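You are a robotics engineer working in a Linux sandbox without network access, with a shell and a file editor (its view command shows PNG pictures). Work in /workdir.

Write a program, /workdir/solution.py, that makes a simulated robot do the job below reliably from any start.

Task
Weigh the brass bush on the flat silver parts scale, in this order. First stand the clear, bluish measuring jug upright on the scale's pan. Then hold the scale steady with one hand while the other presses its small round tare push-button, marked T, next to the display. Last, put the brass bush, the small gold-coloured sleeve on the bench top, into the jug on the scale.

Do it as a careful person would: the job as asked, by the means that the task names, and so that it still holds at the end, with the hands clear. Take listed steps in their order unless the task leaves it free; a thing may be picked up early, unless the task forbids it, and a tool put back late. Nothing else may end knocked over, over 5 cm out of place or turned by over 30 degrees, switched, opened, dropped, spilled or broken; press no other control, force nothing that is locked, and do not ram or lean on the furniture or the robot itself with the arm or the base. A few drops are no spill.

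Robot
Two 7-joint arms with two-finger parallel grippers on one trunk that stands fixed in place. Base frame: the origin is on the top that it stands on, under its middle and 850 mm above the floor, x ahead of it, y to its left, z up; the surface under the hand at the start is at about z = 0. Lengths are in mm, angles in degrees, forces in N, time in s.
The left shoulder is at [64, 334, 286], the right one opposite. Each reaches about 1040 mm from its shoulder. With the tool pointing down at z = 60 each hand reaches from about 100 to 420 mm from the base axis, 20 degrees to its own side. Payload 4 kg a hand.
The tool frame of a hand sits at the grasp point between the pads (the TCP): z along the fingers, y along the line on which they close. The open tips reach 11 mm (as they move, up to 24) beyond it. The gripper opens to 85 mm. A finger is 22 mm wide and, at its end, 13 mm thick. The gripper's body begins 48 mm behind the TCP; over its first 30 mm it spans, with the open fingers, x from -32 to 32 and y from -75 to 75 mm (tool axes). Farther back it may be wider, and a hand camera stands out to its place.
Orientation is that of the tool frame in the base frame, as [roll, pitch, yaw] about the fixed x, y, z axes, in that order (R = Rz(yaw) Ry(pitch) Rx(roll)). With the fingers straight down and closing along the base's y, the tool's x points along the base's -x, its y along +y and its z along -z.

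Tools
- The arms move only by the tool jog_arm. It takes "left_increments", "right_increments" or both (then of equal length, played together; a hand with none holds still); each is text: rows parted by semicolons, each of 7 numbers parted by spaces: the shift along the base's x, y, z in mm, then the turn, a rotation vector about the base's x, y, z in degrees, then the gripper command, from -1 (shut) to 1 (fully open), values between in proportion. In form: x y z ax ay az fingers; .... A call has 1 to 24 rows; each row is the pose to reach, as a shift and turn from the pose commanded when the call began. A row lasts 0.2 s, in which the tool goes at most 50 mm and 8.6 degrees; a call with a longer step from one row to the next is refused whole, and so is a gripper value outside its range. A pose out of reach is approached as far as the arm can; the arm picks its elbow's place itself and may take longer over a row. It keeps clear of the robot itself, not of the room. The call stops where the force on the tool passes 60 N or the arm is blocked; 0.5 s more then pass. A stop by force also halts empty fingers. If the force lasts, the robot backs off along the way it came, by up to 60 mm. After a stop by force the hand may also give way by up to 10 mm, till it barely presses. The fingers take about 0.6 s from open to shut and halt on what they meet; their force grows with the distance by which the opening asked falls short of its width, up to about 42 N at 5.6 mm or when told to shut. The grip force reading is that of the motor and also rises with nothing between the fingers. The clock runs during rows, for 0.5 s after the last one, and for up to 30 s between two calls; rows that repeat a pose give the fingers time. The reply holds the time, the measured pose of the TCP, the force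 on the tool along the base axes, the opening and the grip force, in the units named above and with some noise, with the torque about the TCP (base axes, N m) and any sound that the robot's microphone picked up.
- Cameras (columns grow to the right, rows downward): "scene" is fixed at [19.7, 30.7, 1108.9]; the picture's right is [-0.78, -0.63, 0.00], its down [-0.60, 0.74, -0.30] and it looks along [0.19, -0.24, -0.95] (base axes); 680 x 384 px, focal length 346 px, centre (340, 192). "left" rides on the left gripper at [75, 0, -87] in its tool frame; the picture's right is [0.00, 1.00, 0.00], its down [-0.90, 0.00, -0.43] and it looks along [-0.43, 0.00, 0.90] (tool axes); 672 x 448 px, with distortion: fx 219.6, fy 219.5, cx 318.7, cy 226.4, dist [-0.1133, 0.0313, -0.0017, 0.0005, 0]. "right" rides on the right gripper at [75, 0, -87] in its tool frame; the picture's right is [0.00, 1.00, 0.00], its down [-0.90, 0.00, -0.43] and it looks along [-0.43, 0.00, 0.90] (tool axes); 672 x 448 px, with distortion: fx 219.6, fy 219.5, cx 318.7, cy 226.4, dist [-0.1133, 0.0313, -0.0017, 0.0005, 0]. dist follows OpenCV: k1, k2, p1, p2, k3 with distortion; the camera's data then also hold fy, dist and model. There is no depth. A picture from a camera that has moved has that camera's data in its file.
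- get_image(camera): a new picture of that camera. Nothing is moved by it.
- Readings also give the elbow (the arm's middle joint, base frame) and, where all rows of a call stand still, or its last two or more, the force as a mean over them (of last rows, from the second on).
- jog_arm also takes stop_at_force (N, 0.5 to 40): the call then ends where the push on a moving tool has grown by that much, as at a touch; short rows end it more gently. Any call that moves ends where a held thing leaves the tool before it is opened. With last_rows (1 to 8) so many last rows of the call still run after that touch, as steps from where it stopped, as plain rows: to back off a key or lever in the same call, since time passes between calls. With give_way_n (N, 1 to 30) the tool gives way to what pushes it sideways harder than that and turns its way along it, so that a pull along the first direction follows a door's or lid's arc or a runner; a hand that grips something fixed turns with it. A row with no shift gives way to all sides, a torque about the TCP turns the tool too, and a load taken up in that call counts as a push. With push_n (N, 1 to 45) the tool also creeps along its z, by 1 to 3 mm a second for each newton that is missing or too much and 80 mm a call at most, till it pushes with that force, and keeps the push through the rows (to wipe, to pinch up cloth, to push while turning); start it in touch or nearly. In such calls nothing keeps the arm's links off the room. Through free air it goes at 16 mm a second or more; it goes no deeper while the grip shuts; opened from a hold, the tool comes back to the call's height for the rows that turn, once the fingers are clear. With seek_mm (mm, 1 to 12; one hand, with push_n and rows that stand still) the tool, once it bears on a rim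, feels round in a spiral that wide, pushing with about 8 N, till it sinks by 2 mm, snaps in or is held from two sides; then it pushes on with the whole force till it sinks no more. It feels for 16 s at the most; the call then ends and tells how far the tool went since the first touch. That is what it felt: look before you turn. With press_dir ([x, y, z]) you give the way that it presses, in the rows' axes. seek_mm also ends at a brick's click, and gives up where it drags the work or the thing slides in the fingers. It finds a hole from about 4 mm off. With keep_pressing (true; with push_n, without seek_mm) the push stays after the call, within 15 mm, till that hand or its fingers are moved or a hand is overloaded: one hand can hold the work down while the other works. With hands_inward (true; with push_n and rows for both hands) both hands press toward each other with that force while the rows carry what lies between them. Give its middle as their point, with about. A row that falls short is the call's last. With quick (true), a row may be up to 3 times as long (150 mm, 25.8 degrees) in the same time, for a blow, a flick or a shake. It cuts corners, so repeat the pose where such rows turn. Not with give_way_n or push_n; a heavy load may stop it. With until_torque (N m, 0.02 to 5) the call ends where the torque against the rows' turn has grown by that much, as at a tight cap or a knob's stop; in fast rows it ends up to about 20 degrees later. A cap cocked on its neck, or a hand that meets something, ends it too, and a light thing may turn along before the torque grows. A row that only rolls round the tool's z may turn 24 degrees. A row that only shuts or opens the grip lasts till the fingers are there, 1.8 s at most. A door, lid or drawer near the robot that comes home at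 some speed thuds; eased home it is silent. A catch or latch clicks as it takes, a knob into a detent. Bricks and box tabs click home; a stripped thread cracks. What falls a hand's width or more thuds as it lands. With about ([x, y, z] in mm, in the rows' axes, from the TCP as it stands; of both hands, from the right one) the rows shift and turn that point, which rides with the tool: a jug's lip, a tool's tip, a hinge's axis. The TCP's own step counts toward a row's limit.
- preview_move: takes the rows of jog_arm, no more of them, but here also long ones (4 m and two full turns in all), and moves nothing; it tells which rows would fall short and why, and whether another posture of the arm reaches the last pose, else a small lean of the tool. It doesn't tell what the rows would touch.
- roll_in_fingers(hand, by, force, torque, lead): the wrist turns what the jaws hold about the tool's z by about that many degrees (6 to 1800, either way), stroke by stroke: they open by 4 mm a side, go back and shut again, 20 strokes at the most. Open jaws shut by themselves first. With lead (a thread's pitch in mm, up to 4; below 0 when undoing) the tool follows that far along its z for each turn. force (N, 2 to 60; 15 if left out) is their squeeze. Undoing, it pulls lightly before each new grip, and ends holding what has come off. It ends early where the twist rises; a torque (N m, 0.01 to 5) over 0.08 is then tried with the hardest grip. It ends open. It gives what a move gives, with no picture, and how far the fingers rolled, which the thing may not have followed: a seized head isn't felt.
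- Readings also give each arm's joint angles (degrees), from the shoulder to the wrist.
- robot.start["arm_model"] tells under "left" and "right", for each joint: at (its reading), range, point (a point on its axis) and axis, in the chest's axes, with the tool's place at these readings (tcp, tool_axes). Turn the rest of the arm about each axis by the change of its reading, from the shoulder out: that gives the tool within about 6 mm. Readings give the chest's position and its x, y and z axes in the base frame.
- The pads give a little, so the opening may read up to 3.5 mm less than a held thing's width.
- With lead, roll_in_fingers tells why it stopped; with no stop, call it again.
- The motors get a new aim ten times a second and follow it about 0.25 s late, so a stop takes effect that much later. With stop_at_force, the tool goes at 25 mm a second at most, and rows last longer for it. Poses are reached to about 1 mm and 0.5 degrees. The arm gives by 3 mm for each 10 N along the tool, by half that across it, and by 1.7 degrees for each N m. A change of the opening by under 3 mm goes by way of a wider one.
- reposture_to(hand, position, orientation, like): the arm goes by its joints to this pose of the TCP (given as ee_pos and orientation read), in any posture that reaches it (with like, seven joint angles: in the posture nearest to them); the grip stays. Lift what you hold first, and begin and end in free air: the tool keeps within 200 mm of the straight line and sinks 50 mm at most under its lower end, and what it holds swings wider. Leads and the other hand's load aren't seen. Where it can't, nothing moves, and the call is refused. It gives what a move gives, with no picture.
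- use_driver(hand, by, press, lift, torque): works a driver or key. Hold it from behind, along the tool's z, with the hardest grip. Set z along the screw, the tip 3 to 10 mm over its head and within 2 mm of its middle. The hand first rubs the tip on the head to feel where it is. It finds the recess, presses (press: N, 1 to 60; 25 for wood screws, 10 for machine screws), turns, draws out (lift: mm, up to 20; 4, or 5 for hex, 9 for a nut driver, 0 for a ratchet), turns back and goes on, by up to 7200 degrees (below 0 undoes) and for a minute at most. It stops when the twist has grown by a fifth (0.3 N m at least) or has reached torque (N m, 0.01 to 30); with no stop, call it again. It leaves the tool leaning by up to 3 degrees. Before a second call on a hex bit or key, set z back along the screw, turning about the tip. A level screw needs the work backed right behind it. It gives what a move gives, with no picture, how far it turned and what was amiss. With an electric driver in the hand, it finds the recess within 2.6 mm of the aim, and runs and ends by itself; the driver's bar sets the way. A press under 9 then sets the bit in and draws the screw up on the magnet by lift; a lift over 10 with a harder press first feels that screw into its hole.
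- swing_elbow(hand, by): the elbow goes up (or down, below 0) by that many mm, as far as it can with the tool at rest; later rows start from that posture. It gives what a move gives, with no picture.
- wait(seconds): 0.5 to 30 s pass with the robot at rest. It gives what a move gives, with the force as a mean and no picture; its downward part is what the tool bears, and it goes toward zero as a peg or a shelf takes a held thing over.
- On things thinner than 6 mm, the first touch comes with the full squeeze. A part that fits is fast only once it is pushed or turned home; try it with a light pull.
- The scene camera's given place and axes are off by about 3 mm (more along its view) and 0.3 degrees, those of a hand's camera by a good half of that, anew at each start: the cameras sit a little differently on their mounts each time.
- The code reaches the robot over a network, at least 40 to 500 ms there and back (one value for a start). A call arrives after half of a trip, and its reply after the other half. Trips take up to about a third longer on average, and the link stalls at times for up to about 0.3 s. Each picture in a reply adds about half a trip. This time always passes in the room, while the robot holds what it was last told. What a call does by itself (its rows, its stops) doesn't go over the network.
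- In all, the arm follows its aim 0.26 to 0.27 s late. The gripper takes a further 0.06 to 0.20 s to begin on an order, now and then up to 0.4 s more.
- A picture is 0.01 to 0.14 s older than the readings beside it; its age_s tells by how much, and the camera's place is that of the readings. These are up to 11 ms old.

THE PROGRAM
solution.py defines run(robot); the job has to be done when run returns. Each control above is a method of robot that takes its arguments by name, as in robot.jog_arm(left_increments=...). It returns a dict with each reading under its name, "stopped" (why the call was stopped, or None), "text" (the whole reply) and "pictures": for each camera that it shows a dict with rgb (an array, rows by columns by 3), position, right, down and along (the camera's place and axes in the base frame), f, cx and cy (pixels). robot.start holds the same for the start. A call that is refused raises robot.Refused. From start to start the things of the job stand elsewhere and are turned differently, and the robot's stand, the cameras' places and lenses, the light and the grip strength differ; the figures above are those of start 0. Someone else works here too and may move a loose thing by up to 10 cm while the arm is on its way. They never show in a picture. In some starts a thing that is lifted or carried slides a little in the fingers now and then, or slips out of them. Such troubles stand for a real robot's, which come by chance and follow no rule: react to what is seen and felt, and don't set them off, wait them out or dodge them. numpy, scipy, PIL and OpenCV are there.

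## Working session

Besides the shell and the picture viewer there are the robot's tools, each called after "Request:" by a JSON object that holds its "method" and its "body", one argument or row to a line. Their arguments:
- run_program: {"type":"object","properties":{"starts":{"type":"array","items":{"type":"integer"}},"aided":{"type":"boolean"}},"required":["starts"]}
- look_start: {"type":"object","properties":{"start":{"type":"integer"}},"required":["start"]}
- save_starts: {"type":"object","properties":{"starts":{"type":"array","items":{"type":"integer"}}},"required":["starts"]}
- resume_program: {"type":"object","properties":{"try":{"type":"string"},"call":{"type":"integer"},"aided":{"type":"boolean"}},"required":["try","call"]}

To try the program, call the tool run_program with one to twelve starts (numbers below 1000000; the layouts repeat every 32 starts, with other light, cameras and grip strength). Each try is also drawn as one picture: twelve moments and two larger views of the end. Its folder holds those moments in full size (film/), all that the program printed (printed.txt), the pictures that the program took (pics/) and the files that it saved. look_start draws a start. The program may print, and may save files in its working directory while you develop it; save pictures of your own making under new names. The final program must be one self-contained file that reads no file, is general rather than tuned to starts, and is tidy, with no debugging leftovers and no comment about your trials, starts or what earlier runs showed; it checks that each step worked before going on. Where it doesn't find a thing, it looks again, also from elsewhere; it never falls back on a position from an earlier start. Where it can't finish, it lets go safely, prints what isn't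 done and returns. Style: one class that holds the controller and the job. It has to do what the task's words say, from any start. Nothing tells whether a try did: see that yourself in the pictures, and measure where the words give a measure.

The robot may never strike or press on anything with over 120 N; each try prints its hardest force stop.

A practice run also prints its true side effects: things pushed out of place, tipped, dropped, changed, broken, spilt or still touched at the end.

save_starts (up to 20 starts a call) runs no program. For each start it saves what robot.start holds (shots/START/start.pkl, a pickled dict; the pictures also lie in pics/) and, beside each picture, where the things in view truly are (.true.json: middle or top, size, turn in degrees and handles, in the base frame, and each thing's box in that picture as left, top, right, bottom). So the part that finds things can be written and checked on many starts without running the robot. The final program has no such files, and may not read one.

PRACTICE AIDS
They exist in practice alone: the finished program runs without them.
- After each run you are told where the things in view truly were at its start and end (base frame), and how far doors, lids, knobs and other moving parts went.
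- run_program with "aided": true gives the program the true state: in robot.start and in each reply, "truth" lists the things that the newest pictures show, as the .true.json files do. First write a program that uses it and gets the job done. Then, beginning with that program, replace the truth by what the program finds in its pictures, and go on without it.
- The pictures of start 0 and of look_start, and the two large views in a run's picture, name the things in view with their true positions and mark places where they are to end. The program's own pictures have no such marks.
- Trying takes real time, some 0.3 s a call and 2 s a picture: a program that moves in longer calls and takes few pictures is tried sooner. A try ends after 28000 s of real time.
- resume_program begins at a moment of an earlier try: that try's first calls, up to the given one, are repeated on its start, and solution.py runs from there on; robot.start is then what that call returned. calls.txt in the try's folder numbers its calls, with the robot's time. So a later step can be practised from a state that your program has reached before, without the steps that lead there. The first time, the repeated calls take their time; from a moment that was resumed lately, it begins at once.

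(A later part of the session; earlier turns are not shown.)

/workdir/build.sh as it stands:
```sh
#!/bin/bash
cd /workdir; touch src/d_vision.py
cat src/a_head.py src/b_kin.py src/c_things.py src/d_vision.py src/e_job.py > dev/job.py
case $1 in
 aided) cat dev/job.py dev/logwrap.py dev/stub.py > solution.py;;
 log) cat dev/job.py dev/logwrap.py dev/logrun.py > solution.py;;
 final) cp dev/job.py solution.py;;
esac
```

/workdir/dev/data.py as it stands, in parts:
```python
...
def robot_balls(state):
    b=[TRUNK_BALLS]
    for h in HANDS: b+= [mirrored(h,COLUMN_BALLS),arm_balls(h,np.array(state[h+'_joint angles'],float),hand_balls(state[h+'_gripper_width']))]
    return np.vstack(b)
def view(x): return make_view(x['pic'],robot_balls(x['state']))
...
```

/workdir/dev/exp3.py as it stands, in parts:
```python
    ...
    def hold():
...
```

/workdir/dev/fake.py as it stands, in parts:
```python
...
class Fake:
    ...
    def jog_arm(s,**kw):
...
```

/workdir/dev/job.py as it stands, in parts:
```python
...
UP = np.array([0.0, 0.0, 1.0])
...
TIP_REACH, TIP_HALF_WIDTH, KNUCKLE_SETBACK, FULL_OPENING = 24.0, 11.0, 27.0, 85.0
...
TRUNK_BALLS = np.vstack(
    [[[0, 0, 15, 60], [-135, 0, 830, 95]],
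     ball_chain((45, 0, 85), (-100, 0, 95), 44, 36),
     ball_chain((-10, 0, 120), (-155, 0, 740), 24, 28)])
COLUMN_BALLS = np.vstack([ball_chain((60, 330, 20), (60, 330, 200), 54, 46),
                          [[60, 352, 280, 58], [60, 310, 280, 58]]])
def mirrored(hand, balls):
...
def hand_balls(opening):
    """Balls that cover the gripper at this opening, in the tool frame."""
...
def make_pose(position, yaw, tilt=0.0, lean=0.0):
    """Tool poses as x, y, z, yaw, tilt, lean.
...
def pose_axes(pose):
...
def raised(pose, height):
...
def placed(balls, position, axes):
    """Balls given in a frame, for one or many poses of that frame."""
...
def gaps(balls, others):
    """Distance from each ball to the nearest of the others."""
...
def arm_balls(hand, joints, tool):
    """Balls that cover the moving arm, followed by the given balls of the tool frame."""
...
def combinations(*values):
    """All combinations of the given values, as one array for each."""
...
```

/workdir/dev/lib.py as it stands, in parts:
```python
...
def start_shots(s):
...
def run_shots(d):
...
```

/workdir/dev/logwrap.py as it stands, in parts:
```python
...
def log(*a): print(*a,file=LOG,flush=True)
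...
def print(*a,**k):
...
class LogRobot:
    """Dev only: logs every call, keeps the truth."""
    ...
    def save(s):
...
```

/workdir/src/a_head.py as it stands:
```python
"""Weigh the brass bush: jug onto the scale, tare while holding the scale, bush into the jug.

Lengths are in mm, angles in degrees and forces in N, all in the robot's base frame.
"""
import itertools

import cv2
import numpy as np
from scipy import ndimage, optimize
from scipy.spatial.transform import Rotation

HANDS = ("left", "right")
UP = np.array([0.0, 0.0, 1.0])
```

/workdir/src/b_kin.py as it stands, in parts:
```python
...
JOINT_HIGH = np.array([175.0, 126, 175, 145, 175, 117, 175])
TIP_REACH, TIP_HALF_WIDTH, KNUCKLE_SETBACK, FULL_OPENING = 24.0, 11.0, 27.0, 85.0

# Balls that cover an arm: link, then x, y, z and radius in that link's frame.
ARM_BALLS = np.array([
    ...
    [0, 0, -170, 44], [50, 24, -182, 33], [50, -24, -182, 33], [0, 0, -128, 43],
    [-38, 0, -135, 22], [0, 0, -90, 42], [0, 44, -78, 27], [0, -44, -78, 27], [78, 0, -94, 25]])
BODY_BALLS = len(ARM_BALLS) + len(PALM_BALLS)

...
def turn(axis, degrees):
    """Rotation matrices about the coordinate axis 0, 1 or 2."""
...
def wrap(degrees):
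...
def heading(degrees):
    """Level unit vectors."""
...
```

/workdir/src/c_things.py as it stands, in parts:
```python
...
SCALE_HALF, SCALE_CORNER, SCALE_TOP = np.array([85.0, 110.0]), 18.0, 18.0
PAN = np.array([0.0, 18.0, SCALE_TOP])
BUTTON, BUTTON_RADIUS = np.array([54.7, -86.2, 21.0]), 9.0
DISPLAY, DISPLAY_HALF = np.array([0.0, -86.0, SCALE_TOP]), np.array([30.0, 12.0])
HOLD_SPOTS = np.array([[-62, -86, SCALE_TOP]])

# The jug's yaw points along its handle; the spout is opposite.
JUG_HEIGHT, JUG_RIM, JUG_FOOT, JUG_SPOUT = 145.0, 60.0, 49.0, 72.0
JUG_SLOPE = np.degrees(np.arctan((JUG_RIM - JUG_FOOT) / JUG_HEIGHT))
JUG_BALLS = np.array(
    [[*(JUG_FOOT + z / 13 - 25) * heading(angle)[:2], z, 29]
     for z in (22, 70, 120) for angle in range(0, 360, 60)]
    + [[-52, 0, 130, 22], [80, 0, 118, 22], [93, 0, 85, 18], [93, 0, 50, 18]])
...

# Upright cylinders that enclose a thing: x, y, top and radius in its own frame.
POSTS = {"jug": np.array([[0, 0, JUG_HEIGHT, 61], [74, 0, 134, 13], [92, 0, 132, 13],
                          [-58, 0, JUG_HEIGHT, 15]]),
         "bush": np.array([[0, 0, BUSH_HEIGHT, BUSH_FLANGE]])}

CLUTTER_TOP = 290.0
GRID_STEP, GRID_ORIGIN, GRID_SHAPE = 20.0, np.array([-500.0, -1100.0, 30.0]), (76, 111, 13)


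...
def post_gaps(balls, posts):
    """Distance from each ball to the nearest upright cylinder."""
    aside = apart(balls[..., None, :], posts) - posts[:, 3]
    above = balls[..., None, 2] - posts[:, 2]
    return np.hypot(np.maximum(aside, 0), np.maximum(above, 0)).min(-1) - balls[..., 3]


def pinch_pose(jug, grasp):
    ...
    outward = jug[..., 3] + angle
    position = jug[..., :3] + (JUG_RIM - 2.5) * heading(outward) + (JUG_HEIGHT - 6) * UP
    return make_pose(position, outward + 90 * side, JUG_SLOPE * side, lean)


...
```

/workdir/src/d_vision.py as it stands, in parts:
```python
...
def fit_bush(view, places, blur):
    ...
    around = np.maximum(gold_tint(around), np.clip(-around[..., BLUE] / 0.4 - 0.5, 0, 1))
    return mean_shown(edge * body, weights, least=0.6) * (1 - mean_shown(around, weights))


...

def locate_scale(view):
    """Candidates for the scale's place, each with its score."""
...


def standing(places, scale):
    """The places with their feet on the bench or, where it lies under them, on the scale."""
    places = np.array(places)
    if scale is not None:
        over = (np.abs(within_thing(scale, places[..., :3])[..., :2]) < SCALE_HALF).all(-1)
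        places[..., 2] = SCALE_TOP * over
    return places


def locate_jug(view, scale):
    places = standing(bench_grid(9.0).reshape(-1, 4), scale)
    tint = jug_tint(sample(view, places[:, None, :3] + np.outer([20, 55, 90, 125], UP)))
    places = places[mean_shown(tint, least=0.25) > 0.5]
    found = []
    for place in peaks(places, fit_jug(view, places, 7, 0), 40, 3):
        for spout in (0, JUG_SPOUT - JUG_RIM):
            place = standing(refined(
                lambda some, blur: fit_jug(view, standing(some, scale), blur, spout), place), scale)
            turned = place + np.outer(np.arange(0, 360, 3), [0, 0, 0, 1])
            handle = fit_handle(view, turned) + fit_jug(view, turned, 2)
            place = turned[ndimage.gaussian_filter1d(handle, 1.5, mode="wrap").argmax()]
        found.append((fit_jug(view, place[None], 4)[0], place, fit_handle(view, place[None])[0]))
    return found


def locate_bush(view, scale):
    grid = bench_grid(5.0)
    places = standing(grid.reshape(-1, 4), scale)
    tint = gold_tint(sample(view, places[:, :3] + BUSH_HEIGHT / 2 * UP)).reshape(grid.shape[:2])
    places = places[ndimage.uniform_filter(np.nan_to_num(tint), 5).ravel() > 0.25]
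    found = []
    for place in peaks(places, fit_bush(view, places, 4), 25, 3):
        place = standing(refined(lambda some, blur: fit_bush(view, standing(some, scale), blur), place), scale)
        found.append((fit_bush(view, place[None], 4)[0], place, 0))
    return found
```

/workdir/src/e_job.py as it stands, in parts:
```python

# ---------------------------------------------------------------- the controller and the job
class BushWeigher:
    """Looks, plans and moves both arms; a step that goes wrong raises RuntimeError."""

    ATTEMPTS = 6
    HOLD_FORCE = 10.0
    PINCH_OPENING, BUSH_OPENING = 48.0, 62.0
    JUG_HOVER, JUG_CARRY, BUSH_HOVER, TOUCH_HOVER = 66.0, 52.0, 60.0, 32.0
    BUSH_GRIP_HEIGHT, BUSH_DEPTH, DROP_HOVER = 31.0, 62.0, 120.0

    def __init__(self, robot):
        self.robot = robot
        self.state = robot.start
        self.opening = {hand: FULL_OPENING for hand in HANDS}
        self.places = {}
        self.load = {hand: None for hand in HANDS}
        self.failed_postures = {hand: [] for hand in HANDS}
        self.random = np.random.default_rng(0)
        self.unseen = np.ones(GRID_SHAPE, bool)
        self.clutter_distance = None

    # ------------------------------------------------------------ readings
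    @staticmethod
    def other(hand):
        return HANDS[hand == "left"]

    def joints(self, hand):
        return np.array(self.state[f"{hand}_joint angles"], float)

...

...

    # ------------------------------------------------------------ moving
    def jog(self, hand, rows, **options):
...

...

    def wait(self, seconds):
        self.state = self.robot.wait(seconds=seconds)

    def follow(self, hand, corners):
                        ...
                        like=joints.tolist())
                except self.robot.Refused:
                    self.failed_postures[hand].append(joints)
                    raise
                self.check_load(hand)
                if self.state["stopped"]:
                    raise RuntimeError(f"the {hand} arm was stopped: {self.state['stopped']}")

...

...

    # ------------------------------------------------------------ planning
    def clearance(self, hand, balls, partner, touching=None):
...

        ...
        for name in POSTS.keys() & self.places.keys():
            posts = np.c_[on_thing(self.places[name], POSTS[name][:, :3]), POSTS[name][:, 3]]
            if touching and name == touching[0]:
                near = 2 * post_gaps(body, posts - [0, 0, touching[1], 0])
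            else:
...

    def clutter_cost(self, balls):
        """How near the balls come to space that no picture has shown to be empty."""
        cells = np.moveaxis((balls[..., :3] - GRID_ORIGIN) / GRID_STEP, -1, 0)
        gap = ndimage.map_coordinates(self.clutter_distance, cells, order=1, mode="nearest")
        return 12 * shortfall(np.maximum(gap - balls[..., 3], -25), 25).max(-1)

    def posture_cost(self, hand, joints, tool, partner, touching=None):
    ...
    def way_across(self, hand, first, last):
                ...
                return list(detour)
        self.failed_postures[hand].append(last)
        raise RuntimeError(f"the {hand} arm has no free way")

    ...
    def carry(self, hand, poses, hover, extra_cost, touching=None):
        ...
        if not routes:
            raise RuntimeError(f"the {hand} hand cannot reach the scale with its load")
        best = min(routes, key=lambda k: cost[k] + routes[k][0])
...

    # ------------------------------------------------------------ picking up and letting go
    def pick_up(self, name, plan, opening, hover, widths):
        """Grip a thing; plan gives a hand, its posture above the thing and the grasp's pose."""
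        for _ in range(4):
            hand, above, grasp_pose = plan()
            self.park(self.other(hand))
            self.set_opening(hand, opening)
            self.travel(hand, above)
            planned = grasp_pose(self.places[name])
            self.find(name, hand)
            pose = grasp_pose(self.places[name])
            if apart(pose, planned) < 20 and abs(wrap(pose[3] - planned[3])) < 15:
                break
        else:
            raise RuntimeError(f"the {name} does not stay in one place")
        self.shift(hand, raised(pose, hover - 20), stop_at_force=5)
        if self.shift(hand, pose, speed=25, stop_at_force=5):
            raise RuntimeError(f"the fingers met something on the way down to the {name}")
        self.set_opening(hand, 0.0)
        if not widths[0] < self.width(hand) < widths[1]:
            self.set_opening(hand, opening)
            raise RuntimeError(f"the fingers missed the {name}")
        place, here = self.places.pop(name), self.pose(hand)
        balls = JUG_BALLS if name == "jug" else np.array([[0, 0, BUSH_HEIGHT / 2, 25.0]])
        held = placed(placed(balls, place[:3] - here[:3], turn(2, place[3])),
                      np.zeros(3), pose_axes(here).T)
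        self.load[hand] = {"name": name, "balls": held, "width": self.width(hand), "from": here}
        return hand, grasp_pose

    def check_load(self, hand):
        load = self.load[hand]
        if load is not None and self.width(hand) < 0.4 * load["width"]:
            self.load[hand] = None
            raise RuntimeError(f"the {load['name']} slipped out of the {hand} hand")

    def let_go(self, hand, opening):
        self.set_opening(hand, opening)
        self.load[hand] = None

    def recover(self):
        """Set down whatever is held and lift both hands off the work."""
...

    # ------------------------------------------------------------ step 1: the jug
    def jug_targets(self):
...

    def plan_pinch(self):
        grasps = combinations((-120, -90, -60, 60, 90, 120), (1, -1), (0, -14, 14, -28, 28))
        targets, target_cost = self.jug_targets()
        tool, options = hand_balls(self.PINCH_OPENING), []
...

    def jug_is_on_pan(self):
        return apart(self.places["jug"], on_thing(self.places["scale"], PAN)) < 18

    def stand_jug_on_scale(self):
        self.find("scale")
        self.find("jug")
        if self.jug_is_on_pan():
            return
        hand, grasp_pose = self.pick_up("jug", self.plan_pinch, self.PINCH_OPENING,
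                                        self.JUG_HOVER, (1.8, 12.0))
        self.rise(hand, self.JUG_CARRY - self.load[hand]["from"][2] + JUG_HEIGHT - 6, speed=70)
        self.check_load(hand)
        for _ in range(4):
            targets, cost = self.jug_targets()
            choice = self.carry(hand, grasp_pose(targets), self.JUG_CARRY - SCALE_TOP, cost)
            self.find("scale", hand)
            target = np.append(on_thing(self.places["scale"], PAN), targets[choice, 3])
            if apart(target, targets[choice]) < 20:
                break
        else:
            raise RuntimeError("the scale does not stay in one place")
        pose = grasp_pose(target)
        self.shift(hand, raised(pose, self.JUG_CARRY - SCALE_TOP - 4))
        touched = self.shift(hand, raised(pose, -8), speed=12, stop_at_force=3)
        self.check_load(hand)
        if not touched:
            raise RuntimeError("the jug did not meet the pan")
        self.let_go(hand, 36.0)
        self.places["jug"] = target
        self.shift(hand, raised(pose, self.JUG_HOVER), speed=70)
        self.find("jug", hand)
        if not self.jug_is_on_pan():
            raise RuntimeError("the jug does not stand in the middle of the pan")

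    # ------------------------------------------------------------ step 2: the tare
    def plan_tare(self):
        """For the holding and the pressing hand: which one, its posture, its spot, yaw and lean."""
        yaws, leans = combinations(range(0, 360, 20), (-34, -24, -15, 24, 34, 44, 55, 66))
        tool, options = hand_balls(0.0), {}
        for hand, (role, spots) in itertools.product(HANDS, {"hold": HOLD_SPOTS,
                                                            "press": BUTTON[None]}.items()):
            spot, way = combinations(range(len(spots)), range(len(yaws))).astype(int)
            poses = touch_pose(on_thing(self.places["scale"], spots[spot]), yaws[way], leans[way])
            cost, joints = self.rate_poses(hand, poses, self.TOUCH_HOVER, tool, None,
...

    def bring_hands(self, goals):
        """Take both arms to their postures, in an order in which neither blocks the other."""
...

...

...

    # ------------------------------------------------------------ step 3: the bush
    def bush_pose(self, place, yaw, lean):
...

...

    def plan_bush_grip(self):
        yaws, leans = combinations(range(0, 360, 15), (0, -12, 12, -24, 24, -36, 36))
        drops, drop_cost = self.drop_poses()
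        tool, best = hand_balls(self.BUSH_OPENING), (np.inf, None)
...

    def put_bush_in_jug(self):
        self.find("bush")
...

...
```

View /workdir/dev/a.png

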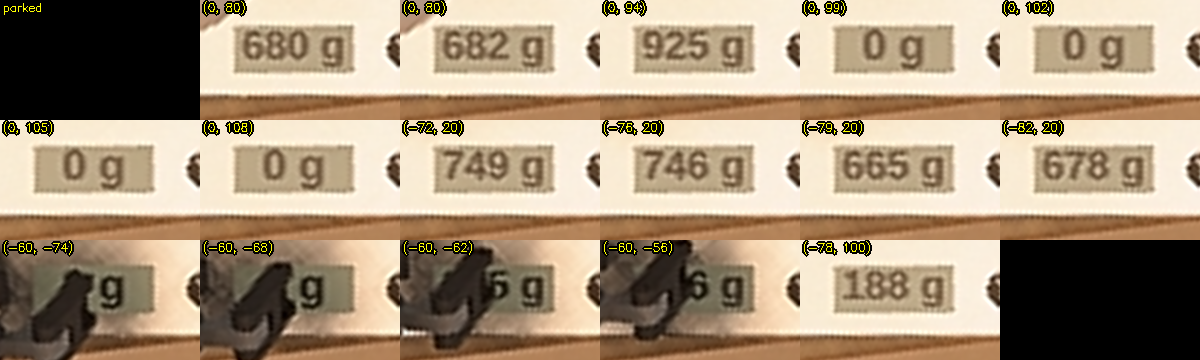

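```bash
cd /workdir && cp -r src src_v1 && python - <<'E'
s=open('src/d_vision.py').read()
i=s.index('def locate_scale(view):')
s=s[:i]+'''def standing(places, scale):
    """The places with their feet on the bench or, where it lies under them, on the scale."""
    places = np.array(places)
    if scale is not None:
        over = (np.abs(within_thing(scale, places[..., :3])[..., :2]) < SCALE_HALF).all(-1)
        places[..., 2] = SCALE_TOP * over
    return places


def alike(places, known, distance, degrees=180.0):
    """Whether places lie near a known one, if there is one."""
    if known is None:
        return np.zeros(places.shape[:-1], bool)
    return (apart(places, known) < distance) & (np.abs(wrap(places[..., 3] - known[3])) <= degrees)


def best_of(candidates):
    """The place of the highest score, or None."""
    return max(candidates, key=lambda candidate: candidate[0], default=(0, None))[1]


def aligned_scale(view, place):
    return refined(lambda places, blur: fit_scale(view, places, blur)
                   + fit_controls(view, places, blur) / 2, place, 0.6)


def rough_scales(view):
    """Places where a silver plate of the scale's size may lie."""
    step = 6.0
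    grid = bench_grid(step)
    values = sample(view, grid[..., :3] + SCALE_TOP * UP)
    silver = np.clip(values[..., BLUE] / 0.15 - 1.6, -1, 1)
    silver[jug_tint(values) > 0.5] = 0
    silver = np.nan_to_num(silver).astype(np.float32)
    cells = step * np.dstack([*np.mgrid[-27:28, -27:28], np.zeros((55, 55))])
    yaws, responses = np.arange(0.0, 180.0, 10.0), []
    for yaw in yaws:
        outside = (np.abs(cells @ turn(2, yaw))[..., :2] - SCALE_HALF).max(-1)
        band = (np.abs(outside) < 22) * -np.sign(outside)
        responses.append(cv2.filter2D(silver, -1, band / np.abs(band).sum(),
                                      borderType=cv2.BORDER_CONSTANT))
    grid[..., 3] = yaws[np.argmax(responses, 0)]
    return peaks(grid.reshape(-1, 4), np.max(responses, 0).ravel(), 45, 6)


def locate_scale(view, places):
    """The scale's place; its controls must show unless it lies about as it was last seen."""
    known, found = places.get("scale"), []
    for place in rough_scales(view) + ([] if known is None else [known]):
        place = refined(lambda some, blur: fit_scale(view, some, blur), place, 0.6)
        ends = place + np.array([[0, 0, 0, 0], [0, 0, 0, 180]])
        proof = fit_controls(view, ends, 3) + 0.3 * alike(ends, known, 130, 20)
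        place = aligned_scale(view, ends[proof.argmax()])
        fit, controls = fit_scale(view, place[None], 3)[0], fit_controls(view, place[None], 2)[0]
        unmoved = alike(place, known, 20, 8)
        if fit > 0.55 and (controls > 0.3 or alike(place, known, 130, 20)):
            found.append((fit + max(controls, 0) + 0.08 * unmoved,
                          place if controls > 0.3 or unmoved else None))
    return best_of(found)


def locate_jug(view, places):
    """The upright jug's place; its handle must show unless it stands near where it was."""
    known, scale, found = places.get("jug"), places.get("scale"), []
    if view["position"][2] < JUG_HEIGHT + SCALE_TOP + 25:
        return None
    grid = standing(bench_grid(9.0).reshape(-1, 4), scale)
    tint = jug_tint(sample(view, grid[:, None, :3] + np.outer([20, 55, 90, 125], UP)))
    grid = grid[mean_shown(tint, least=0.25) > 0.5]
    for place in peaks(grid, fit_jug(view, grid, 7, 0), 40, 3) + ([] if known is None else [known]):
        for spout in (0, JUG_SPOUT - JUG_RIM):
            place = standing(refined(
                lambda some, blur: fit_jug(view, standing(some, scale), blur, spout), place), scale)
            turned = place + np.outer(np.arange(0, 360, 3), [0, 0, 0, 1])
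            score = fit_handle(view, turned) + fit_jug(view, turned, 2)
            if alike(place, known, 130):
                score += 0.4 * shortfall(np.abs(wrap(turned[:, 3] - known[3])), 60) ** 0.5
            place = turned[ndimage.gaussian_filter1d(score, 1.5, mode="wrap").argmax()]
        fit, handle = fit_jug(view, place[None], 4)[0], fit_handle(view, place[None])[0]
        if (fit > 0.5 and alike(place, known, 20)
                or fit > 0.62 and (handle > 0.5 or alike(place, known, 130))):
            found.append((fit + 0.05 * alike(place, known, 20), place))
    return best_of(found)


def locate_bush(view, places):
    known, scale, found = places.get("bush"), places.get("scale"), []
    grid = standing(bench_grid(5.0), scale)
    tint = np.nan_to_num(gold_tint(sample(view, grid[..., :3] + BUSH_HEIGHT / 2 * UP)))
    grid = grid[ndimage.uniform_filter(tint, 5) > 0.25]
    for place in peaks(grid, fit_bush(view, grid, 4), 25, 4):
        place = standing(refined(
            lambda some, blur: fit_bush(view, standing(some, scale), blur), place), scale)
        score = fit_bush(view, place[None], 4)[0] + 0.1 * alike(place, known, 130)
        if score > 0.65:
            found.append((score, place))
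    return best_of(found)


LOCATORS = {"scale": locate_scale, "jug": locate_jug, "bush": locate_bush}


def read_display(view, scale):
    """True if the display shows a single digit, False if it shows more, None if it is illegible."""
    place = aligned_scale(view, scale)
    x, y = np.meshgrid(np.arange(-26.0, 27), np.arange(-7.0, 8))
    values = sample(view, on_thing(place, DISPLAY + np.dstack([x, y, 0 * x])))
    if np.isnan(values).any() or fit_controls(view, place[None], 2)[0] < 0.3:
        return None
    ink = np.percentile(values[..., LIGHT], 85) - np.sort(values[..., LIGHT], 0)[:5].mean(0)
    digit, unit_sign = ink[14:25].max(), ink[29:40].max()
    sides = np.array([ink[1:9].max(), ink[-9:-1].max()]) / max(min(digit, unit_sign), 1e-3)
    if min(digit, unit_sign) < 0.15:
        return None
    return True if sides.max() < 0.35 else False if sides.min() > 0.5 else None
'''
j=s.index('def standing(places, scale):'); k=s.index('def standing(places, scale):')
s=s.replace('''    return mean_shown(edge * body, weights, least=0.6) * (1 - mean_shown(around, weights))
''','''    lemon = np.clip((sample(view, points - 6 * outward)[..., GREEN] - 0.2) / 0.06, 0, 1)
    return (mean_shown(edge * body, weights, least=0.6) * (1 - mean_shown(around, weights))
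            * (1 - mean_shown(lemon, weights)) ** 2)
''')
open('src/d_vision.py','w').write(s)
s=open('src/b_kin.py').read()
s=s.replace("[0, -44, -78, 27], [78, 0, -94, 25]])","[0, -44, -78, 27], [78, 0, -94, 25]])\nKNUCKLE_BALLS = np.array([[0, 66, -45, 14], [0, -66, -45, 14], [0, 62, -65, 16], [0, -62, -65, 16]])")
open('src/b_kin.py','w').write(s)
E
grep -n "def standing" src/d_vision.py; ./build.sh aided
sed -i "s/hand_balls(state\[h+'_gripper_width'\])/np.vstack([hand_balls(state[h+'_gripper_width']),KNUCKLE_BALLS])/" dev/data.py
cat > dev/ev2.py <<'E'
from data import *
from multiprocessing import Pool
what=sys.argv[1].split(',')
def job(a):
    out=[]; rng=np.random.default_rng(1)
    for x in (start_shots(a) if isinstance(a,int) else run_shots(a)):
        v=view(x); P=x['P']
        for n in what:
            if n not in P or P[n][2]>25: continue
            for mode in ('none','same','moved'):
                if mode!='none' and x['camera']!='scene' and x['tag']=='parked': continue
                K={} if n=='scale' or 'scale' not in P else {'scale':P['scale']}
                if mode=='same': K[n]=P[n]+[*(rng.uniform(0,10)*heading(rng.uniform(0,360))),rng.uniform(-3,3)]
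                if mode=='moved': K[n]=P[n]+[*(rng.uniform(40,100)*heading(rng.uniform(0,360))),rng.uniform(-10,10)]
                f=LOCATORS[n](v,K)
                out.append(dict(id=x['id'],src=a,tag=x['tag'],cam=x['camera'],name=n,mode=mode,P=P[n],K=K.get(n),f=f,dist=np.linalg.norm(v['position']-P[n][:3])))
    return out
if __name__=='__main__':
    runs=sys.argv[2].split(',') if len(sys.argv)>2 else ['007','012','013']
    A=(list(range(32)) if len(sys.argv)<=2 else [])+[d for r in runs for d in sorted(glob.glob(f'/workdir/runs/{r}_*'))]
    R=sum(Pool(2).map(job,A,1),[])
    for n in what: pickle.dump([r for r in R if r['name']==n],open(f'/workdir/dev/ev2_{n}.pkl','wb'))
E
cat > dev/rep2.py <<'E'
from data import *
np.set_printoptions(precision=1,suppress=True,linewidth=200)
for n in sys.argv[1].split(','):
    R=pickle.load(open(f'dev/ev2_{n}.pkl','rb')); print('=====',n,len(R)); G={}; W=[]
    for r in R:
        k=('S' if r['cam']=='scene' else 'H')+' '+str(r['tag'] if r['cam']!='scene' or r['tag']=='start' else 'run')
        e=(np.nan,np.nan) if r['f'] is None else (apart(r['f'],r['P']),abs(wrap(r['f'][3]-r['P'][3])) if n!='bush' else 0)
        G.setdefault(k,{}).setdefault(r['mode'],[]).append(e)
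        if e[0]>(22 if r['dist']>450 else 10) or e[1]>(6 if n=='scale' else 25): W.append(f"{r['id']} {r['tag']} {r['mode']} d{r['dist']:.0f} e{e[0]:.0f} y{e[1]:.0f}")
    for k in sorted(G):
        t='%-13s'%k
        for m,a in G[k].items():
            a=np.array(a); ok=np.isfinite(a[:,0]); t+=f" | {m} {ok.sum()}/{len(a)}"+(' e%.0f/%.0f y%.0f/%.0f'%(*np.percentile(a[ok,0],[50,100]),*np.percentile(a[ok,1],[50,100])) if ok.any() else '')
        print(t)
    print(len(W),'wrong:','; '.join(W[:int(sys.argv[2]) if len(sys.argv)>2 else 30]))
E
export OMP_NUM_THREADS=1 OPENBLAS_NUM_THREADS=1; time python dev/ev2.py bush && python dev/rep2.py bush
```

```text
204:def standing(places, scale):
===== bush 1997
H bush        | none 29/29 e2/28 y0/0 | same 29/29 e2/28 y0/0 | moved 29/29 e2/28 y0/0
H display0    | none 11/44 e3/7 y0/0 | same 15/44 e4/8 y0/0 | moved 15/44 e4/8 y0/0
H end         | none 1/44 e1/1 y0/0 | same 1/44 e1/1 y0/0 | moved 1/44 e1/1 y0/0
H held        | none 0/12 | same 0/12 | moved 0/12
H injug       | none 22/22 e3/6 y0/0 | same 22/22 e3/6 y0/0 | moved 22/22 e3/6 y0/0
H jug         | none 8/51 e3/6 y0/0 | same 9/51 e3/6 y0/0 | moved 9/51 e3/6 y0/0
H parked      | none 16/47 e3/5 y0/0
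H pregrip     | none 11/26 e2/4 y0/0 | same 11/26 e2/4 y0/0 | moved 11/26 e2/4 y0/0
H prerelease  | none 3/11 e3/7 y0/0 | same 3/11 e3/7 y0/0 | moved 3/11 e3/7 y0/0
H scale       | none 15/66 e3/8 y0/0 | same 21/66 e4/8 y0/0 | moved 21/66 e4/8 y0/0
H start       | none 37/64 e4/11 y0/0 | same 40/64 e4/11 y0/0 | moved 40/64 e4/11 y0/0
S run         | none 173/249 e8/16 y0/0 | same 178/249 e8/16 y0/0 | moved 178/249 e8/16 y0/0
S start       | none 32/32 e7/16 y0/0 | same 32/32 e7/16 y0/0 | moved 32/32 e7/16 y0/0
3 wrong: 013_11:62r bush none d196 e28 y0; 013_11:62r bush same d196 e28 y0; 013_11:62r bush moved d196 e28 y0
real	2m26.934s
user	4m36.763s
sys	0m2.189s
```

```bash
cd /workdir && export OMP_NUM_THREADS=1 OPENBLAS_NUM_THREADS=1; (nohup python dev/ev2.py scale,jug > /tmp/ev2.txt 2>&1 &) ; sleep 2; python - <<'E'
s=open('src/c_things.py').read()
s=s.replace('''HOLD_SPOTS = np.array([[-62, -86, SCALE_TOP]])
''','''# A hold must stay off the pan, or its force is tared too: beside the display or on the rear rim.
HOLD_SPOTS = np.array([[-62, -87, SCALE_TOP], *([x, 105, SCALE_TOP] for x in (-52, 0, 52))])
''')
s=s.replace('''# Upright cylinders that enclose a thing: x, y, top and radius in its own frame.
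POSTS = {"jug": np.array([[0, 0, JUG_HEIGHT, 61], [74, 0, 134, 13], [92, 0, 132, 13],
                          [-58, 0, JUG_HEIGHT, 15]]),
         "bush": np.array([[0, 0, BUSH_HEIGHT, BUSH_FLANGE]])}

CLUTTER_TOP = 290.0
GRID_STEP, GRID_ORIGIN, GRID_SHAPE = 20.0, np.array([-500.0, -1100.0, 30.0]), (76, 111, 13)
''','''# Upright cones that enclose a thing: x, y, top, radius there and taper, in its own frame.
POSTS = {"jug": np.array([[0, 0, JUG_HEIGHT, 61, 0.075], [74, 0, 134, 13, 0], [92, 0, 132, 13, 0],
                          [-58, 0, JUG_HEIGHT, 15, 0.3]]),
         "bush": np.array([[0, 0, BUSH_HEIGHT, BUSH_FLANGE, 0]])}
FOOTPRINTS = {"scale": 130.0, "jug": 100.0, "bush": 35.0}

# Cells of the space over the bench, up to the height that other things on it may have.
CLUTTER_TOP, CELL = 290.0, 20.0
CELLS = np.stack(np.mgrid[-400:900:CELL, -1000:1000:CELL, 30:CLUTTER_TOP:CELL], -1)
SEARCH_POINTS = np.array([[250, -180, 0], [250, 180, 0], [220, -560, 0], [220, 560, 0],
                          [500, -250, 0], [500, 250, 0], [-100, -560, 0], [-100, 560, 0]], float)
''')
s=s.replace('''    """Distance from each ball to the nearest upright cylinder."""
    aside = apart(balls[..., None, :], posts) - posts[:, 3]
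    above = balls[..., None, 2] - posts[:, 2]
''','''    """Distance from each ball to the nearest upright cone."""
    above = balls[..., None, 2] - posts[:, 2]
    aside = apart(balls[..., None, :], posts) - posts[:, 3] - posts[:, 4] * np.minimum(above, 0)
''')
s=s.replace("(JUG_HEIGHT - 6) * UP","PINCH_HEIGHT * UP").replace("(JUG_RIM - 2.5)","(JUG_RIM - 3)")
s=s.replace("JUG_SLOPE = ","PINCH_HEIGHT = JUG_HEIGHT - 12\nJUG_SLOPE = ")
open('src/c_things.py','w').write(s)
s=open('src/a_head.py').read()
s=s.replace('HANDS = ("left", "right")\n','HANDS = ("left", "right")\nCAMERAS = ("scene", *HANDS)\n')
open('src/a_head.py','w').write(s)
s=open('src/b_kin.py').read()
s=s.replace("FULL_OPENING = 24.0, 11.0, 27.0, 85.0\n","FULL_OPENING = 24.0, 11.0, 27.0, 85.0\nTIP_THICKNESS, HAND_CAMERA = 13.0, np.array([75.0, 0.0, -87.0])\n")
open('src/b_kin.py','w').write(s)
E
```

```text
(no output)
```

```bash
cd /workdir && cat >> src/d_vision.py <<'E'


def carve(view):
    """The cells through which a picture shows bare wood, and those where it shows other things."""
    eye = view["position"]
    below = eye[2] - CELLS[..., 2:]
    values = sample(view, eye + (CELLS - eye) * eye[2] / np.maximum(below, 40))
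    shown = np.isfinite(values[..., 0]) & (below[..., 0] > 40)
    wood = (np.abs(values) < [0.7, 0.2, 0.05]).all(-1)
    return shown & wood, shown & ~wood
E
python - <<'E'
s=open('/workdir/src_v1/e_job.py').read()
def between(a,b): return s[s.index(a):s.index(b)]
planning=between('    # ------------------------------------------------------------ planning','    # ------------------------------------------------------------ picking up')
planning=planning.replace("POSTS[name][:, 3]]","POSTS[name][:, 3:]]").replace("[0, 0, touching[1], 0])","[0, 0, touching[1], 0, 0])")
planning=planning.replace('''        """How near the balls come to space that no picture has shown to be empty."""
        cells = np.moveaxis((balls[..., :3] - GRID_ORIGIN) / GRID_STEP, -1, 0)
        gap = ndimage.map_coordinates(self.clutter_distance, cells, order=1, mode="nearest")
        return 12 * shortfall(np.maximum(gap - balls[..., 3], -25), 25).max(-1)
''','''        """How near the balls come to space that other things on the bench may fill."""
        cells = np.moveaxis((balls[..., :3] - CELLS[0, 0, 0]) / CELL, -1, 0)
        gap = ndimage.map_coordinates(self.clutter_distance, cells, order=1, mode="nearest")
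        gap += np.maximum(balls[..., 2] - CLUTTER_TOP, 0) - balls[..., 3]
        return 8 * shortfall(np.maximum(gap, -15), 25).max(-1)
''')
planning=planning.replace('''                self.failed_postures[hand].append(joints)
                raise RuntimeError(f"the {hand} arm has no way up")''','''                raise self.mishap(hand, f"the {hand} arm has no way up", joints)''')
planning=planning.replace('''        self.failed_postures[hand].append(last)
        raise RuntimeError(f"the {hand} arm has no free way")''','''        raise self.mishap(hand, f"the {hand} arm has no free way", last)''')
planning=planning.replace("cannot reach the scale with its load","cannot get there with its load")
pinch=between('    # ------------------------------------------------------------ step 1','    def jug_is_on_pan')
pinch=pinch.replace('    def plan_pinch(self):\n','    def plan_pinch(self):\n        """The hand for the jug, its posture above it, and the pinch as a function of its place."""\n')
bring=between('    def bring_hands','    # ------------------------------------------------------------ step 3')
bush=between('    # ------------------------------------------------------------ step 3','    def put_bush_in_jug')
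bush=bush.replace("(0, -12, 12, -24, 24, -36, 36)","range(-48, 49, 12)").replace('    def plan_bush_grip(self):\n','    def plan_bush_grip(self):\n        """The hand for the bush, its posture above it, and the grip as a function of its place."""\n')
out='''

# ---------------------------------------------------------------- the controller and the job
class BushWeigher:
    """Looks, plans and moves both arms; whatever goes wrong in a step raises RuntimeError."""

    STEPS = ("standing the jug on the scale", "taring the scale", "putting the bush into the jug")
    ROUNDS, TRIES = 24, 5
    HOLD_FORCE = 10.0
    PINCH_OPENING, BUSH_OPENING = 48.0, 62.0
    JUG_HOVER, JUG_CARRY, BUSH_HOVER, TOUCH_HOVER = 74.0, 52.0, 60.0, 32.0
    BUSH_GRIP_HEIGHT, BUSH_DEPTH, DROP_HOVER, LOOKOUT_HEIGHT = 31.0, 62.0, 120.0, 420.0

    def __init__(self, robot):
        self.robot = robot
        self.state = robot.start
        self.opening = {hand: FULL_OPENING for hand in HANDS}
        self.load = {hand: None for hand in HANDS}
        self.free_height = {hand: 0.0 for hand in HANDS}
        self.failed_postures = {hand: [] for hand in HANDS}
        self.random = np.random.default_rng(0)
        self.places, self.lost = {}, set(LOCATORS)
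        self.empty, self.filled = np.zeros((2, *CELLS.shape[:3]), bool)
        self.clutter_distance = None
        self.tared = False
        self.steps_done = 0

'''+between('    # ------------------------------------------------------------ readings','    # ------------------------------------------------------------ moving')+'''    def mishap(self, hand, message, joints=None):
        """An error to raise; later plans will shun the posture in which it came about."""
        self.failed_postures[hand].append(self.joints(hand) if joints is None else joints)
        return RuntimeError(message)

    # ------------------------------------------------------------ looking
    def look(self, camera):
        picture = self.robot.get_image(camera=camera)["pictures"][camera]
        balls = [TRUNK_BALLS]
        for hand in HANDS:
            tool = np.vstack([hand_balls(self.width(hand)), KNUCKLE_BALLS])
            balls += [mirrored(hand, COLUMN_BALLS), arm_balls(hand, self.joints(hand), tool)]
        return make_view(picture, np.vstack(balls))

    def spot(self, names, cameras):
        """Update the places of things from new pictures; tells whether all of them showed."""
        views, all_seen = [self.look(camera) for camera in cameras], True
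        for name in names:
            found = ((view, LOCATORS[name](view, self.places)) for view in views)
            found = [(np.linalg.norm(view["position"] - place[:3]), place)
                     for view, place in found if place is not None]
            if not found:
                all_seen = False
                continue
            distance, place = min(found, key=lambda sighting: sighting[0])
            if distance < 450 or not alike(place, self.places.get(name), 25):
                self.places[name] = place
            self.lost.discard(name)
        self.note_clutter(views)
        return all_seen

    def note_clutter(self, views):
        """Keep track of the space that things other than those of the job may fill."""
        for empty, filled in map(carve, views):
            self.empty |= empty
            self.filled |= filled
        for name in self.places.keys() - self.lost:
            self.empty[apart(CELLS, self.places[name]) < FOOTPRINTS[name]] = True
        clutter = np.logical_and.accumulate(~self.empty, -1) & self.filled
        self.clutter_distance = CELL * (ndimage.distance_transform_edt(~clutter) - 0.5)

    def confirm(self, name, hand):
        """See a thing again, from close by if this hand's camera shows it."""
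        if not (self.spot([name], [hand]) or self.spot([name], ["scene", self.other(hand)])):
            self.lost.add(name)
            raise self.mishap(hand, f"the {name} is not in sight")

    def check_unmoved(self, name, before, distance, degrees=180.0):
        if not alike(self.places[name], before, distance, degrees):
            raise RuntimeError(f"the {name} is not where it was seen before")

    def lookouts(self, points):
        """Bring a hand's camera high over each point in turn, and yield that hand."""
        yaws, leans = combinations(range(0, 360, 45), (0, 20))
        for point in points:
            poses = make_pose([*point[:2], self.LOOKOUT_HEIGHT], yaws, 0.0, leans)
            poses[:, :3] -= pose_axes(poses) @ HAND_CAMERA
            options = []
            for hand in HANDS:
                cost, joints = self.rate_poses(hand, poses, 0.0, self.tool(hand),
                                               self.parked_partner(hand), start=self.joints(hand))
                options += [(cost[k], hand, joints[k, 0]) for k in ranked(cost)[:1]]
            if options:
                _, hand, joints = min(options, key=lambda option: option[0])
                self.park(self.other(hand))
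                self.travel(hand, joints)
                yield hand

    def search(self, name):
        """If a thing is lost, look for it from above: where it was last, then all over the bench."""
        if name in self.lost:
            last = [self.places[name]] if name in self.places else []
            if not any(self.spot([name], [hand, "scene"])
                       for hand in self.lookouts([*last, *SEARCH_POINTS])):
                raise RuntimeError(f"the {name} cannot be found")

    # ------------------------------------------------------------ moving
    def jog(self, hand, rows, **options):
        """Play rows of shift and turn; returns why the call stopped, if it did."""
        command = 2 * self.opening[hand] / FULL_OPENING - 1
        text = ";".join(" ".join(f"{value:.3f}" for value in (*row, command)) for row in rows)
        self.state = self.robot.jog_arm(**{f"{hand}_increments": text}, **options)
        self.check_load(hand)
        return self.state["stopped"]

    def shift(self, hand, target, speed=120.0, **options):
        """Move the tool in a straight line; returns why it stopped, if it did."""
        here = self.pose(hand)
        spin = Rotation.from_matrix(pose_axes(target) @ pose_axes(here).T).as_rotvec(degrees=True)
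        move = np.concatenate([target[:3] - here[:3], spin])
        count = max(np.linalg.norm(move[:3]) / (0.2 * speed), np.linalg.norm(spin) / 5)
        count = min(int(count) + 1, 24)
        stopped = self.jog(hand, np.linspace(0, move, count + 1)[1:], **options)
        if not stopped and np.linalg.norm(self.pose(hand)[:3] - target[:3]) > 6:
            raise self.mishap(hand, f"the {hand} hand fell short of its aim")
        return stopped

    def rise(self, hand, height, speed=70.0):
        self.shift(hand, raised(self.pose(hand), height), speed)

    def retreat(self, hand):
        """Go straight back up to where the hand is known to be free."""
        for _ in range(2):  # The first move after a slip is cut short.
            height = self.free_height[hand] - self.pose(hand)[2]
            if height > 3:
                self.jog(hand, np.linspace(0, [0, 0, height, 0, 0, 0], int(height / 15) + 2)[1:])
        self.free_height[hand] = 0.0

    def set_opening(self, hand, opening):
        if opening != self.opening[hand]:
            self.opening[hand] = opening
            self.jog(hand, np.zeros((1, 6)))

'''+between('    def wait(','    # ------------------------------------------------------------ planning').replace('''                self.check_load(hand)
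''','''                self.free_height[hand] = position[2]
                self.check_load(hand)
''').replace('''                except self.robot.Refused:
                    self.failed_postures[hand].append(joints)
                    raise
''','''                except self.robot.Refused as refusal:
                    raise self.mishap(hand, f"a move was refused: {refusal}", joints) from refusal
''').replace('''raise RuntimeError(f"the {hand} arm was stopped: {self.state['stopped']}")''','''raise self.mishap(hand, f"the {hand} arm was stopped: {self.state['stopped']}")''')+planning+'''    # ------------------------------------------------------------ picking up and letting go
    def pick_up(self, name, plan, opening, hover, widths):
        """Come down on a thing while watching it, and grip it."""
        hand, above, grasp_pose = plan
        planned = self.places[name]
        self.park(self.other(hand))
        self.set_opening(hand, opening)
        self.travel(hand, above)
        for height in (hover - 22, 0.0):
            self.confirm(name, hand)
            self.check_unmoved(name, planned, 20, 20)
            place = np.append(self.places[name][:3], planned[3])
            if self.shift(hand, raised(grasp_pose(place), height), speed=25, stop_at_force=5):
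                raise self.mishap(hand, f"the fingers met something on the way down to the {name}")
        self.spot([name], [hand])
        self.check_unmoved(name, place, 12)
        self.set_opening(hand, 0.0)
        if not widths[0] < self.width(hand) < widths[1]:
            self.set_opening(hand, opening)
            raise self.mishap(hand, f"the fingers missed the {name}")
        here = self.pose(hand)
        balls = placed(HELD_BALLS[name], place[:3] - here[:3], turn(2, place[3]))
        self.load[hand] = {"name": name, "width": self.width(hand), "from": here, "place": place,
                           "balls": placed(balls, np.zeros(3), pose_axes(here).T)}
        del self.places[name]

    def forget_load(self, hand):
        """From now on expect the load to stand under the hand, till a picture shows it."""
        load, pose = self.load[hand], self.pose(hand)
        name, turned = load["name"], pose[3] - load["from"][3]
        position = pose[:3] + turn(2, turned) @ (load["place"][:3] - load["from"][:3])
        place = standing(np.append(position, load["place"][3] + turned), self.places["scale"])
        self.places[name], self.load[hand] = place, None
        self.lost.add(name)
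        self.free_height[hand] = max(self.free_height[hand], place[2] + POSTS[name][0, 2] + 60)

    def check_load(self, hand):
        load = self.load[hand]
        if load is not None and self.width(hand) < 0.4 * load["width"]:
            self.forget_load(hand)
            raise RuntimeError(f"the {load['name']} slipped out of the {hand} hand")

    def let_go(self, hand):
        self.forget_load(hand)
        self.set_opening(hand, self.width(hand) + 30)
        self.retreat(hand)

    def put_back(self, hand):
        """Set the load down where it was taken from; failing that, next time, where it is."""
        load = self.load[hand]
        if not load.get("going back"):
            load["going back"] = True
            self.carry(hand, load["from"][None], 45.0, 0.0)
        floor = self.pose(hand)
        floor[2] = load["from"][2] - load["place"][2] - 8
        self.shift(hand, floor, speed=20, stop_at_force=3)
        self.let_go(hand)

    def recover(self):
        """Set down whatever is held and lift both hands off the work."""
        for hand in HANDS:
            if self.load[hand] is not None:
                self.put_back(hand)
            self.retreat(hand)

'''+pinch+'''    def stand_jug_on_scale(self):
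        hand, _, grasp_pose = plan = self.plan_pinch()
        self.pick_up("jug", plan, self.PINCH_OPENING, self.JUG_HOVER, (1.8, 12.0))
        self.rise(hand, self.JUG_CARRY - self.load[hand]["place"][2])
        hover = self.JUG_CARRY - SCALE_TOP
        for _ in range(self.TRIES):
            targets, cost = self.jug_targets()
            choice = self.carry(hand, grasp_pose(targets), hover, cost)
            self.confirm("scale", hand)
            target = np.append(on_thing(self.places["scale"], PAN), targets[choice, 3])
            if apart(target, targets[choice]) > 20:
                continue
            self.shift(hand, raised(grasp_pose(target), hover))
            touched = self.shift(hand, raised(grasp_pose(target), -8), speed=12, stop_at_force=3)
            self.spot(["scale"], [hand])
            if touched and apart(target, on_thing(self.places["scale"], PAN)) < 14:
                self.let_go(hand)
                return
            self.retreat(hand)
        raise RuntimeError("the jug cannot be set on the pan")

    # ------------------------------------------------------------ step 2: the tare
    def touches(self, hand, spots):
        """Ways to put the shut fingers on one of these spots of the scale, cheapest first.

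        Each is its cost, the arm's balls there, the posture above, and the spot, yaw and lean.
        """
        scale, tool = self.places["scale"], hand_balls(0.0)
        index, turns, leans = combinations(range(len(spots)), range(0, 360, 18),
                                           (-34, -24, -15, 24, 34, 44, 55, 66))
        spots = spots[index.astype(int)]
        rear = spots[:, 1] > 0
        spots[:, 1] += rear * TIP_THICKNESS * np.abs(heading(turns)[:, 0])
        poses = touch_pose(on_thing(scale, spots), scale[3] + turns, leans)
        cost, joints = self.rate_poses(hand, poses, self.TOUCH_HOVER, tool, None,
                                       start=self.joints(hand))
        cost += 0.2 * np.abs(leans) + rear * (24 + 10 * np.sign(leans) * heading(turns)[:, 1])
        return [(cost[k], arm_balls(hand, joints[k, 1], tool), joints[k, 0],
                 (spots[k], poses[k, 3], leans[k])) for k in ranked(cost)]

    def plan_tare(self):
        """The holding hand, then the posture above and the touch for it and for the other hand."""
        best = np.inf, None
        for holder in HANDS:
            holds = self.touches(holder, HOLD_SPOTS)
            if not holds:
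                continue
            hold_cost, hold_balls = (np.array([hold[k] for hold in holds]) for k in (0, 1))
            for press_cost, press_balls, *press in self.touches(self.other(holder), BUTTON[None]):
                gap = gaps(hold_balls, press_balls).min(-1)
                cost = np.where(gap > 10, press_cost + hold_cost + 60 * shortfall(gap, 55), np.inf)
                if cost.min() < best[0]:
                    best = cost.min(), (holder, holds[cost.argmin()][2:], press)
        if best[1] is None:
            raise RuntimeError("the two hands cannot reach the scale together")
        return best[1]

'''+bring+'''    def aim_at_scale(self, hand, touch, planned):
        """The pose for a touch, after a close look at the scale."""
        spot, yaw, lean = touch
        self.confirm("scale", hand)
        self.check_unmoved("scale", planned, 18, 8)
        return touch_pose(on_thing(self.places["scale"], spot), yaw, lean)

    def hold_scale(self, hand, pose):
        if (self.shift(hand, raised(pose, 12), stop_at_force=4)
                or not self.shift(hand, raised(pose, -8), speed=8, stop_at_force=3)):
            raise self.mishap(hand, "the holding hand did not come down on the scale")
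        self.jog(hand, np.zeros((8, 6)), push_n=self.HOLD_FORCE, press_dir=[0, 0, -1],
                 keep_pressing=True)
        self.check_hold(hand, pose)

    def check_hold(self, hand, pose):
        if (self.state[f"{hand}_contact_force"][2] < 0.4 * self.HOLD_FORCE
                or abs(self.pose(hand)[2] - pose[2]) > 8):
            raise self.mishap(hand, "the scale is not held")

    def press_button(self, hand, pose):
        """Press till the button clicks, trying close beside the aim if it does not."""
        for aside in [np.zeros(3), *(6 * heading(pose[3] + np.array([0, 180, 90, 270])))]:
            aim = pose + np.append(aside, np.zeros(3))
            if self.shift(hand, raised(aim, 7), speed=60, stop_at_force=4):
                break
            self.shift(hand, raised(aim, -8), speed=5, stop_at_force=6)
            clicked = "click" in str(self.state.get("heard"))
            self.rise(hand, 10, speed=10)
            if clicked:
                return
        raise self.mishap(hand, "the tare button did not click")

    def display_is_zero(self):
        """Read the display, from above if need be; where it is illegible, the click must do."""
        scale = self.places["scale"]
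        points = on_thing(scale, DISPLAY + [[0, -20, 0], [0, -110, 0]])
        for camera in itertools.chain(HANDS, self.lookouts(points)):
            zero = read_display(self.look(camera), scale)
            if zero is not None:
                return zero
        return True

    def tare(self):
        planned = self.places["scale"]
        holder, (over_hold, hold), (over_button, press) = self.plan_tare()
        presser = self.other(holder)
        self.bring_hands({holder: over_hold, presser: over_button})
        pose = self.aim_at_scale(holder, hold, planned)
        self.hold_scale(holder, pose)
        self.press_button(presser, self.aim_at_scale(presser, press, self.places["scale"]))
        self.wait(2.0)  # The scale takes its zero a moment after the button is let go.
        self.check_hold(holder, pose)
        self.rise(holder, 6, speed=6)
        self.recover()
        self.tared = self.display_is_zero()
        if not self.tared:
            raise self.mishap(holder, "the display does not read zero", over_hold)

'''+bush+'''    def release_in_jug(self, hand):
        """Open the fingers no more than needed, for the jug is narrow, and draw them out."""
        width = self.width(hand)
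        self.forget_load(hand)
        for extra in (4, 8, 14):
            self.set_opening(hand, width + extra)
            self.set_opening(hand, 10.0)
            if self.width(hand) < 16:
                break
        self.retreat(hand)

    def put_bush_in_jug(self):
        hand, *_ = plan = self.plan_bush_grip()
        self.pick_up("bush", plan, self.BUSH_OPENING, self.BUSH_HOVER, (22.0, 46.0))
        self.rise(hand, 45.0)
        for _ in range(self.TRIES):
            poses, cost = self.drop_poses()
            choice = self.carry(hand, poses, self.DROP_HOVER, cost, ("jug", self.BUSH_DEPTH))
            self.confirm("jug", hand)
            pose = self.drop_poses()[0][choice]
            if not alike(pose, poses[choice], 20, 20):
                continue
            self.shift(hand, raised(pose, self.DROP_HOVER - 8))
            if self.shift(hand, pose, speed=25, stop_at_force=3):
                self.rise(hand, 5)
            if self.pose(hand)[2] < self.places["jug"][2] + JUG_HEIGHT:
                self.release_in_jug(hand)
                return
            self.retreat(hand)
        raise RuntimeError("the bush does not go into the jug")

    # ------------------------------------------------------------ the whole job
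    def do_next_step(self):
        """See which steps have worked so far, and do the first one that has not."""
        self.spot(LOCATORS, CAMERAS)
        self.search("scale")
        self.search("jug")
        self.steps_done = 0
        if apart(self.places["jug"], on_thing(self.places["scale"], PAN)) > 21:
            self.tared = self.tared and self.bush_is_in_jug()
            return self.stand_jug_on_scale()
        self.steps_done = 1
        if not self.tared:
            return self.tare()
        self.steps_done = 2
        self.search("bush")
        if not self.bush_is_in_jug():
            return self.put_bush_in_jug()
        self.steps_done = 3

    def bush_is_in_jug(self):
        return alike(self.places["jug"], self.places.get("bush"), JUG_FOOT)

    def clear_hands(self):
        for hand in sorted(HANDS, key=lambda hand: -self.pose(hand)[2]):
            self.park(hand)

    def attempt(self, action):
        """Free the hands and act; returns what went wrong, if anything."""
        try:
            self.recover()
            action()
        except (RuntimeError, self.robot.Refused) as trouble:
            print(f"Setback: {trouble}.")
            return str(trouble)
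        return None

    def run(self):
        troubles = []
        for _ in range(self.ROUNDS):
            trouble = self.attempt(self.do_next_step)
            troubles.append(trouble)
            if self.steps_done == len(self.STEPS) or trouble and troubles.count(trouble) == self.TRIES:
                break
        undone = list(self.STEPS[self.steps_done:])
        if all(self.attempt(self.clear_hands) for _ in range(self.TRIES)):
            undone.append("clearing the hands")
        print("Not done: " + ", ".join(undone) + "." if undone else "Done.")


def run(robot):
    BushWeigher(robot).run()
'''
open('/workdir/src/e_job.py','w').write(out)
s=open('/workdir/src/c_things.py').read()
s=s.replace('FOOTPRINTS = ','HELD_BALLS = {"jug": JUG_BALLS, "bush": np.array([[0, 0, BUSH_HEIGHT / 2, 25.0]])}\nFOOTPRINTS = ')
open('/workdir/src/c_things.py','w').write(s)
s=open('/workdir/src/d_vision.py').read()
s=s.replace('''    places = np.array(places)
    if scale is not None:''','''    places = places * [1, 1, 0, 1]
    if scale is not None:''')
open('/workdir/src/d_vision.py','w').write(s)
E
cat > dev/logrun.py <<'E'


class Logged(BushWeigher):
    def spot(s,names,cameras):
        s.robot.tag='+'.join(names); r=super().spot(names,cameras)
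        log('   spot',list(names),list(cameras),r,{n:s.places[n].round().astype(int).tolist() for n in names if n in s.places},'lost',sorted(s.lost)); return r
    def display_is_zero(s):
        s.robot.tag='display0'; return super().display_is_zero()
    def lookouts(s,points):
        for h in super().lookouts(points): print('lookout',h,s.robot.tag); yield h
    def hold_scale(s,hand,pose):
        y=within_thing(s.places['scale'],pose[:3])[1]
        if y>0: print('rear hold')
        super().hold_scale(hand,pose)

_rd=read_display
def read_display(view,scale):
    r=_rd(view,scale); log('   display',r); return r

def run(robot):
    r=LogRobot(robot); w=Logged(r)
    try:
        w.run(); r.tag='end'
        r.get_image(camera='scene')
    finally:
        r.save(); np.savez_compressed('clutter.npz',empty=w.empty,filled=w.filled)
E
cat /tmp/ev2.txt; ls -la dev/ev2_*
```

```text
-rw-r--r-- 1 agent agent 399599 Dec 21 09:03 dev/ev2_bush.pkl
```

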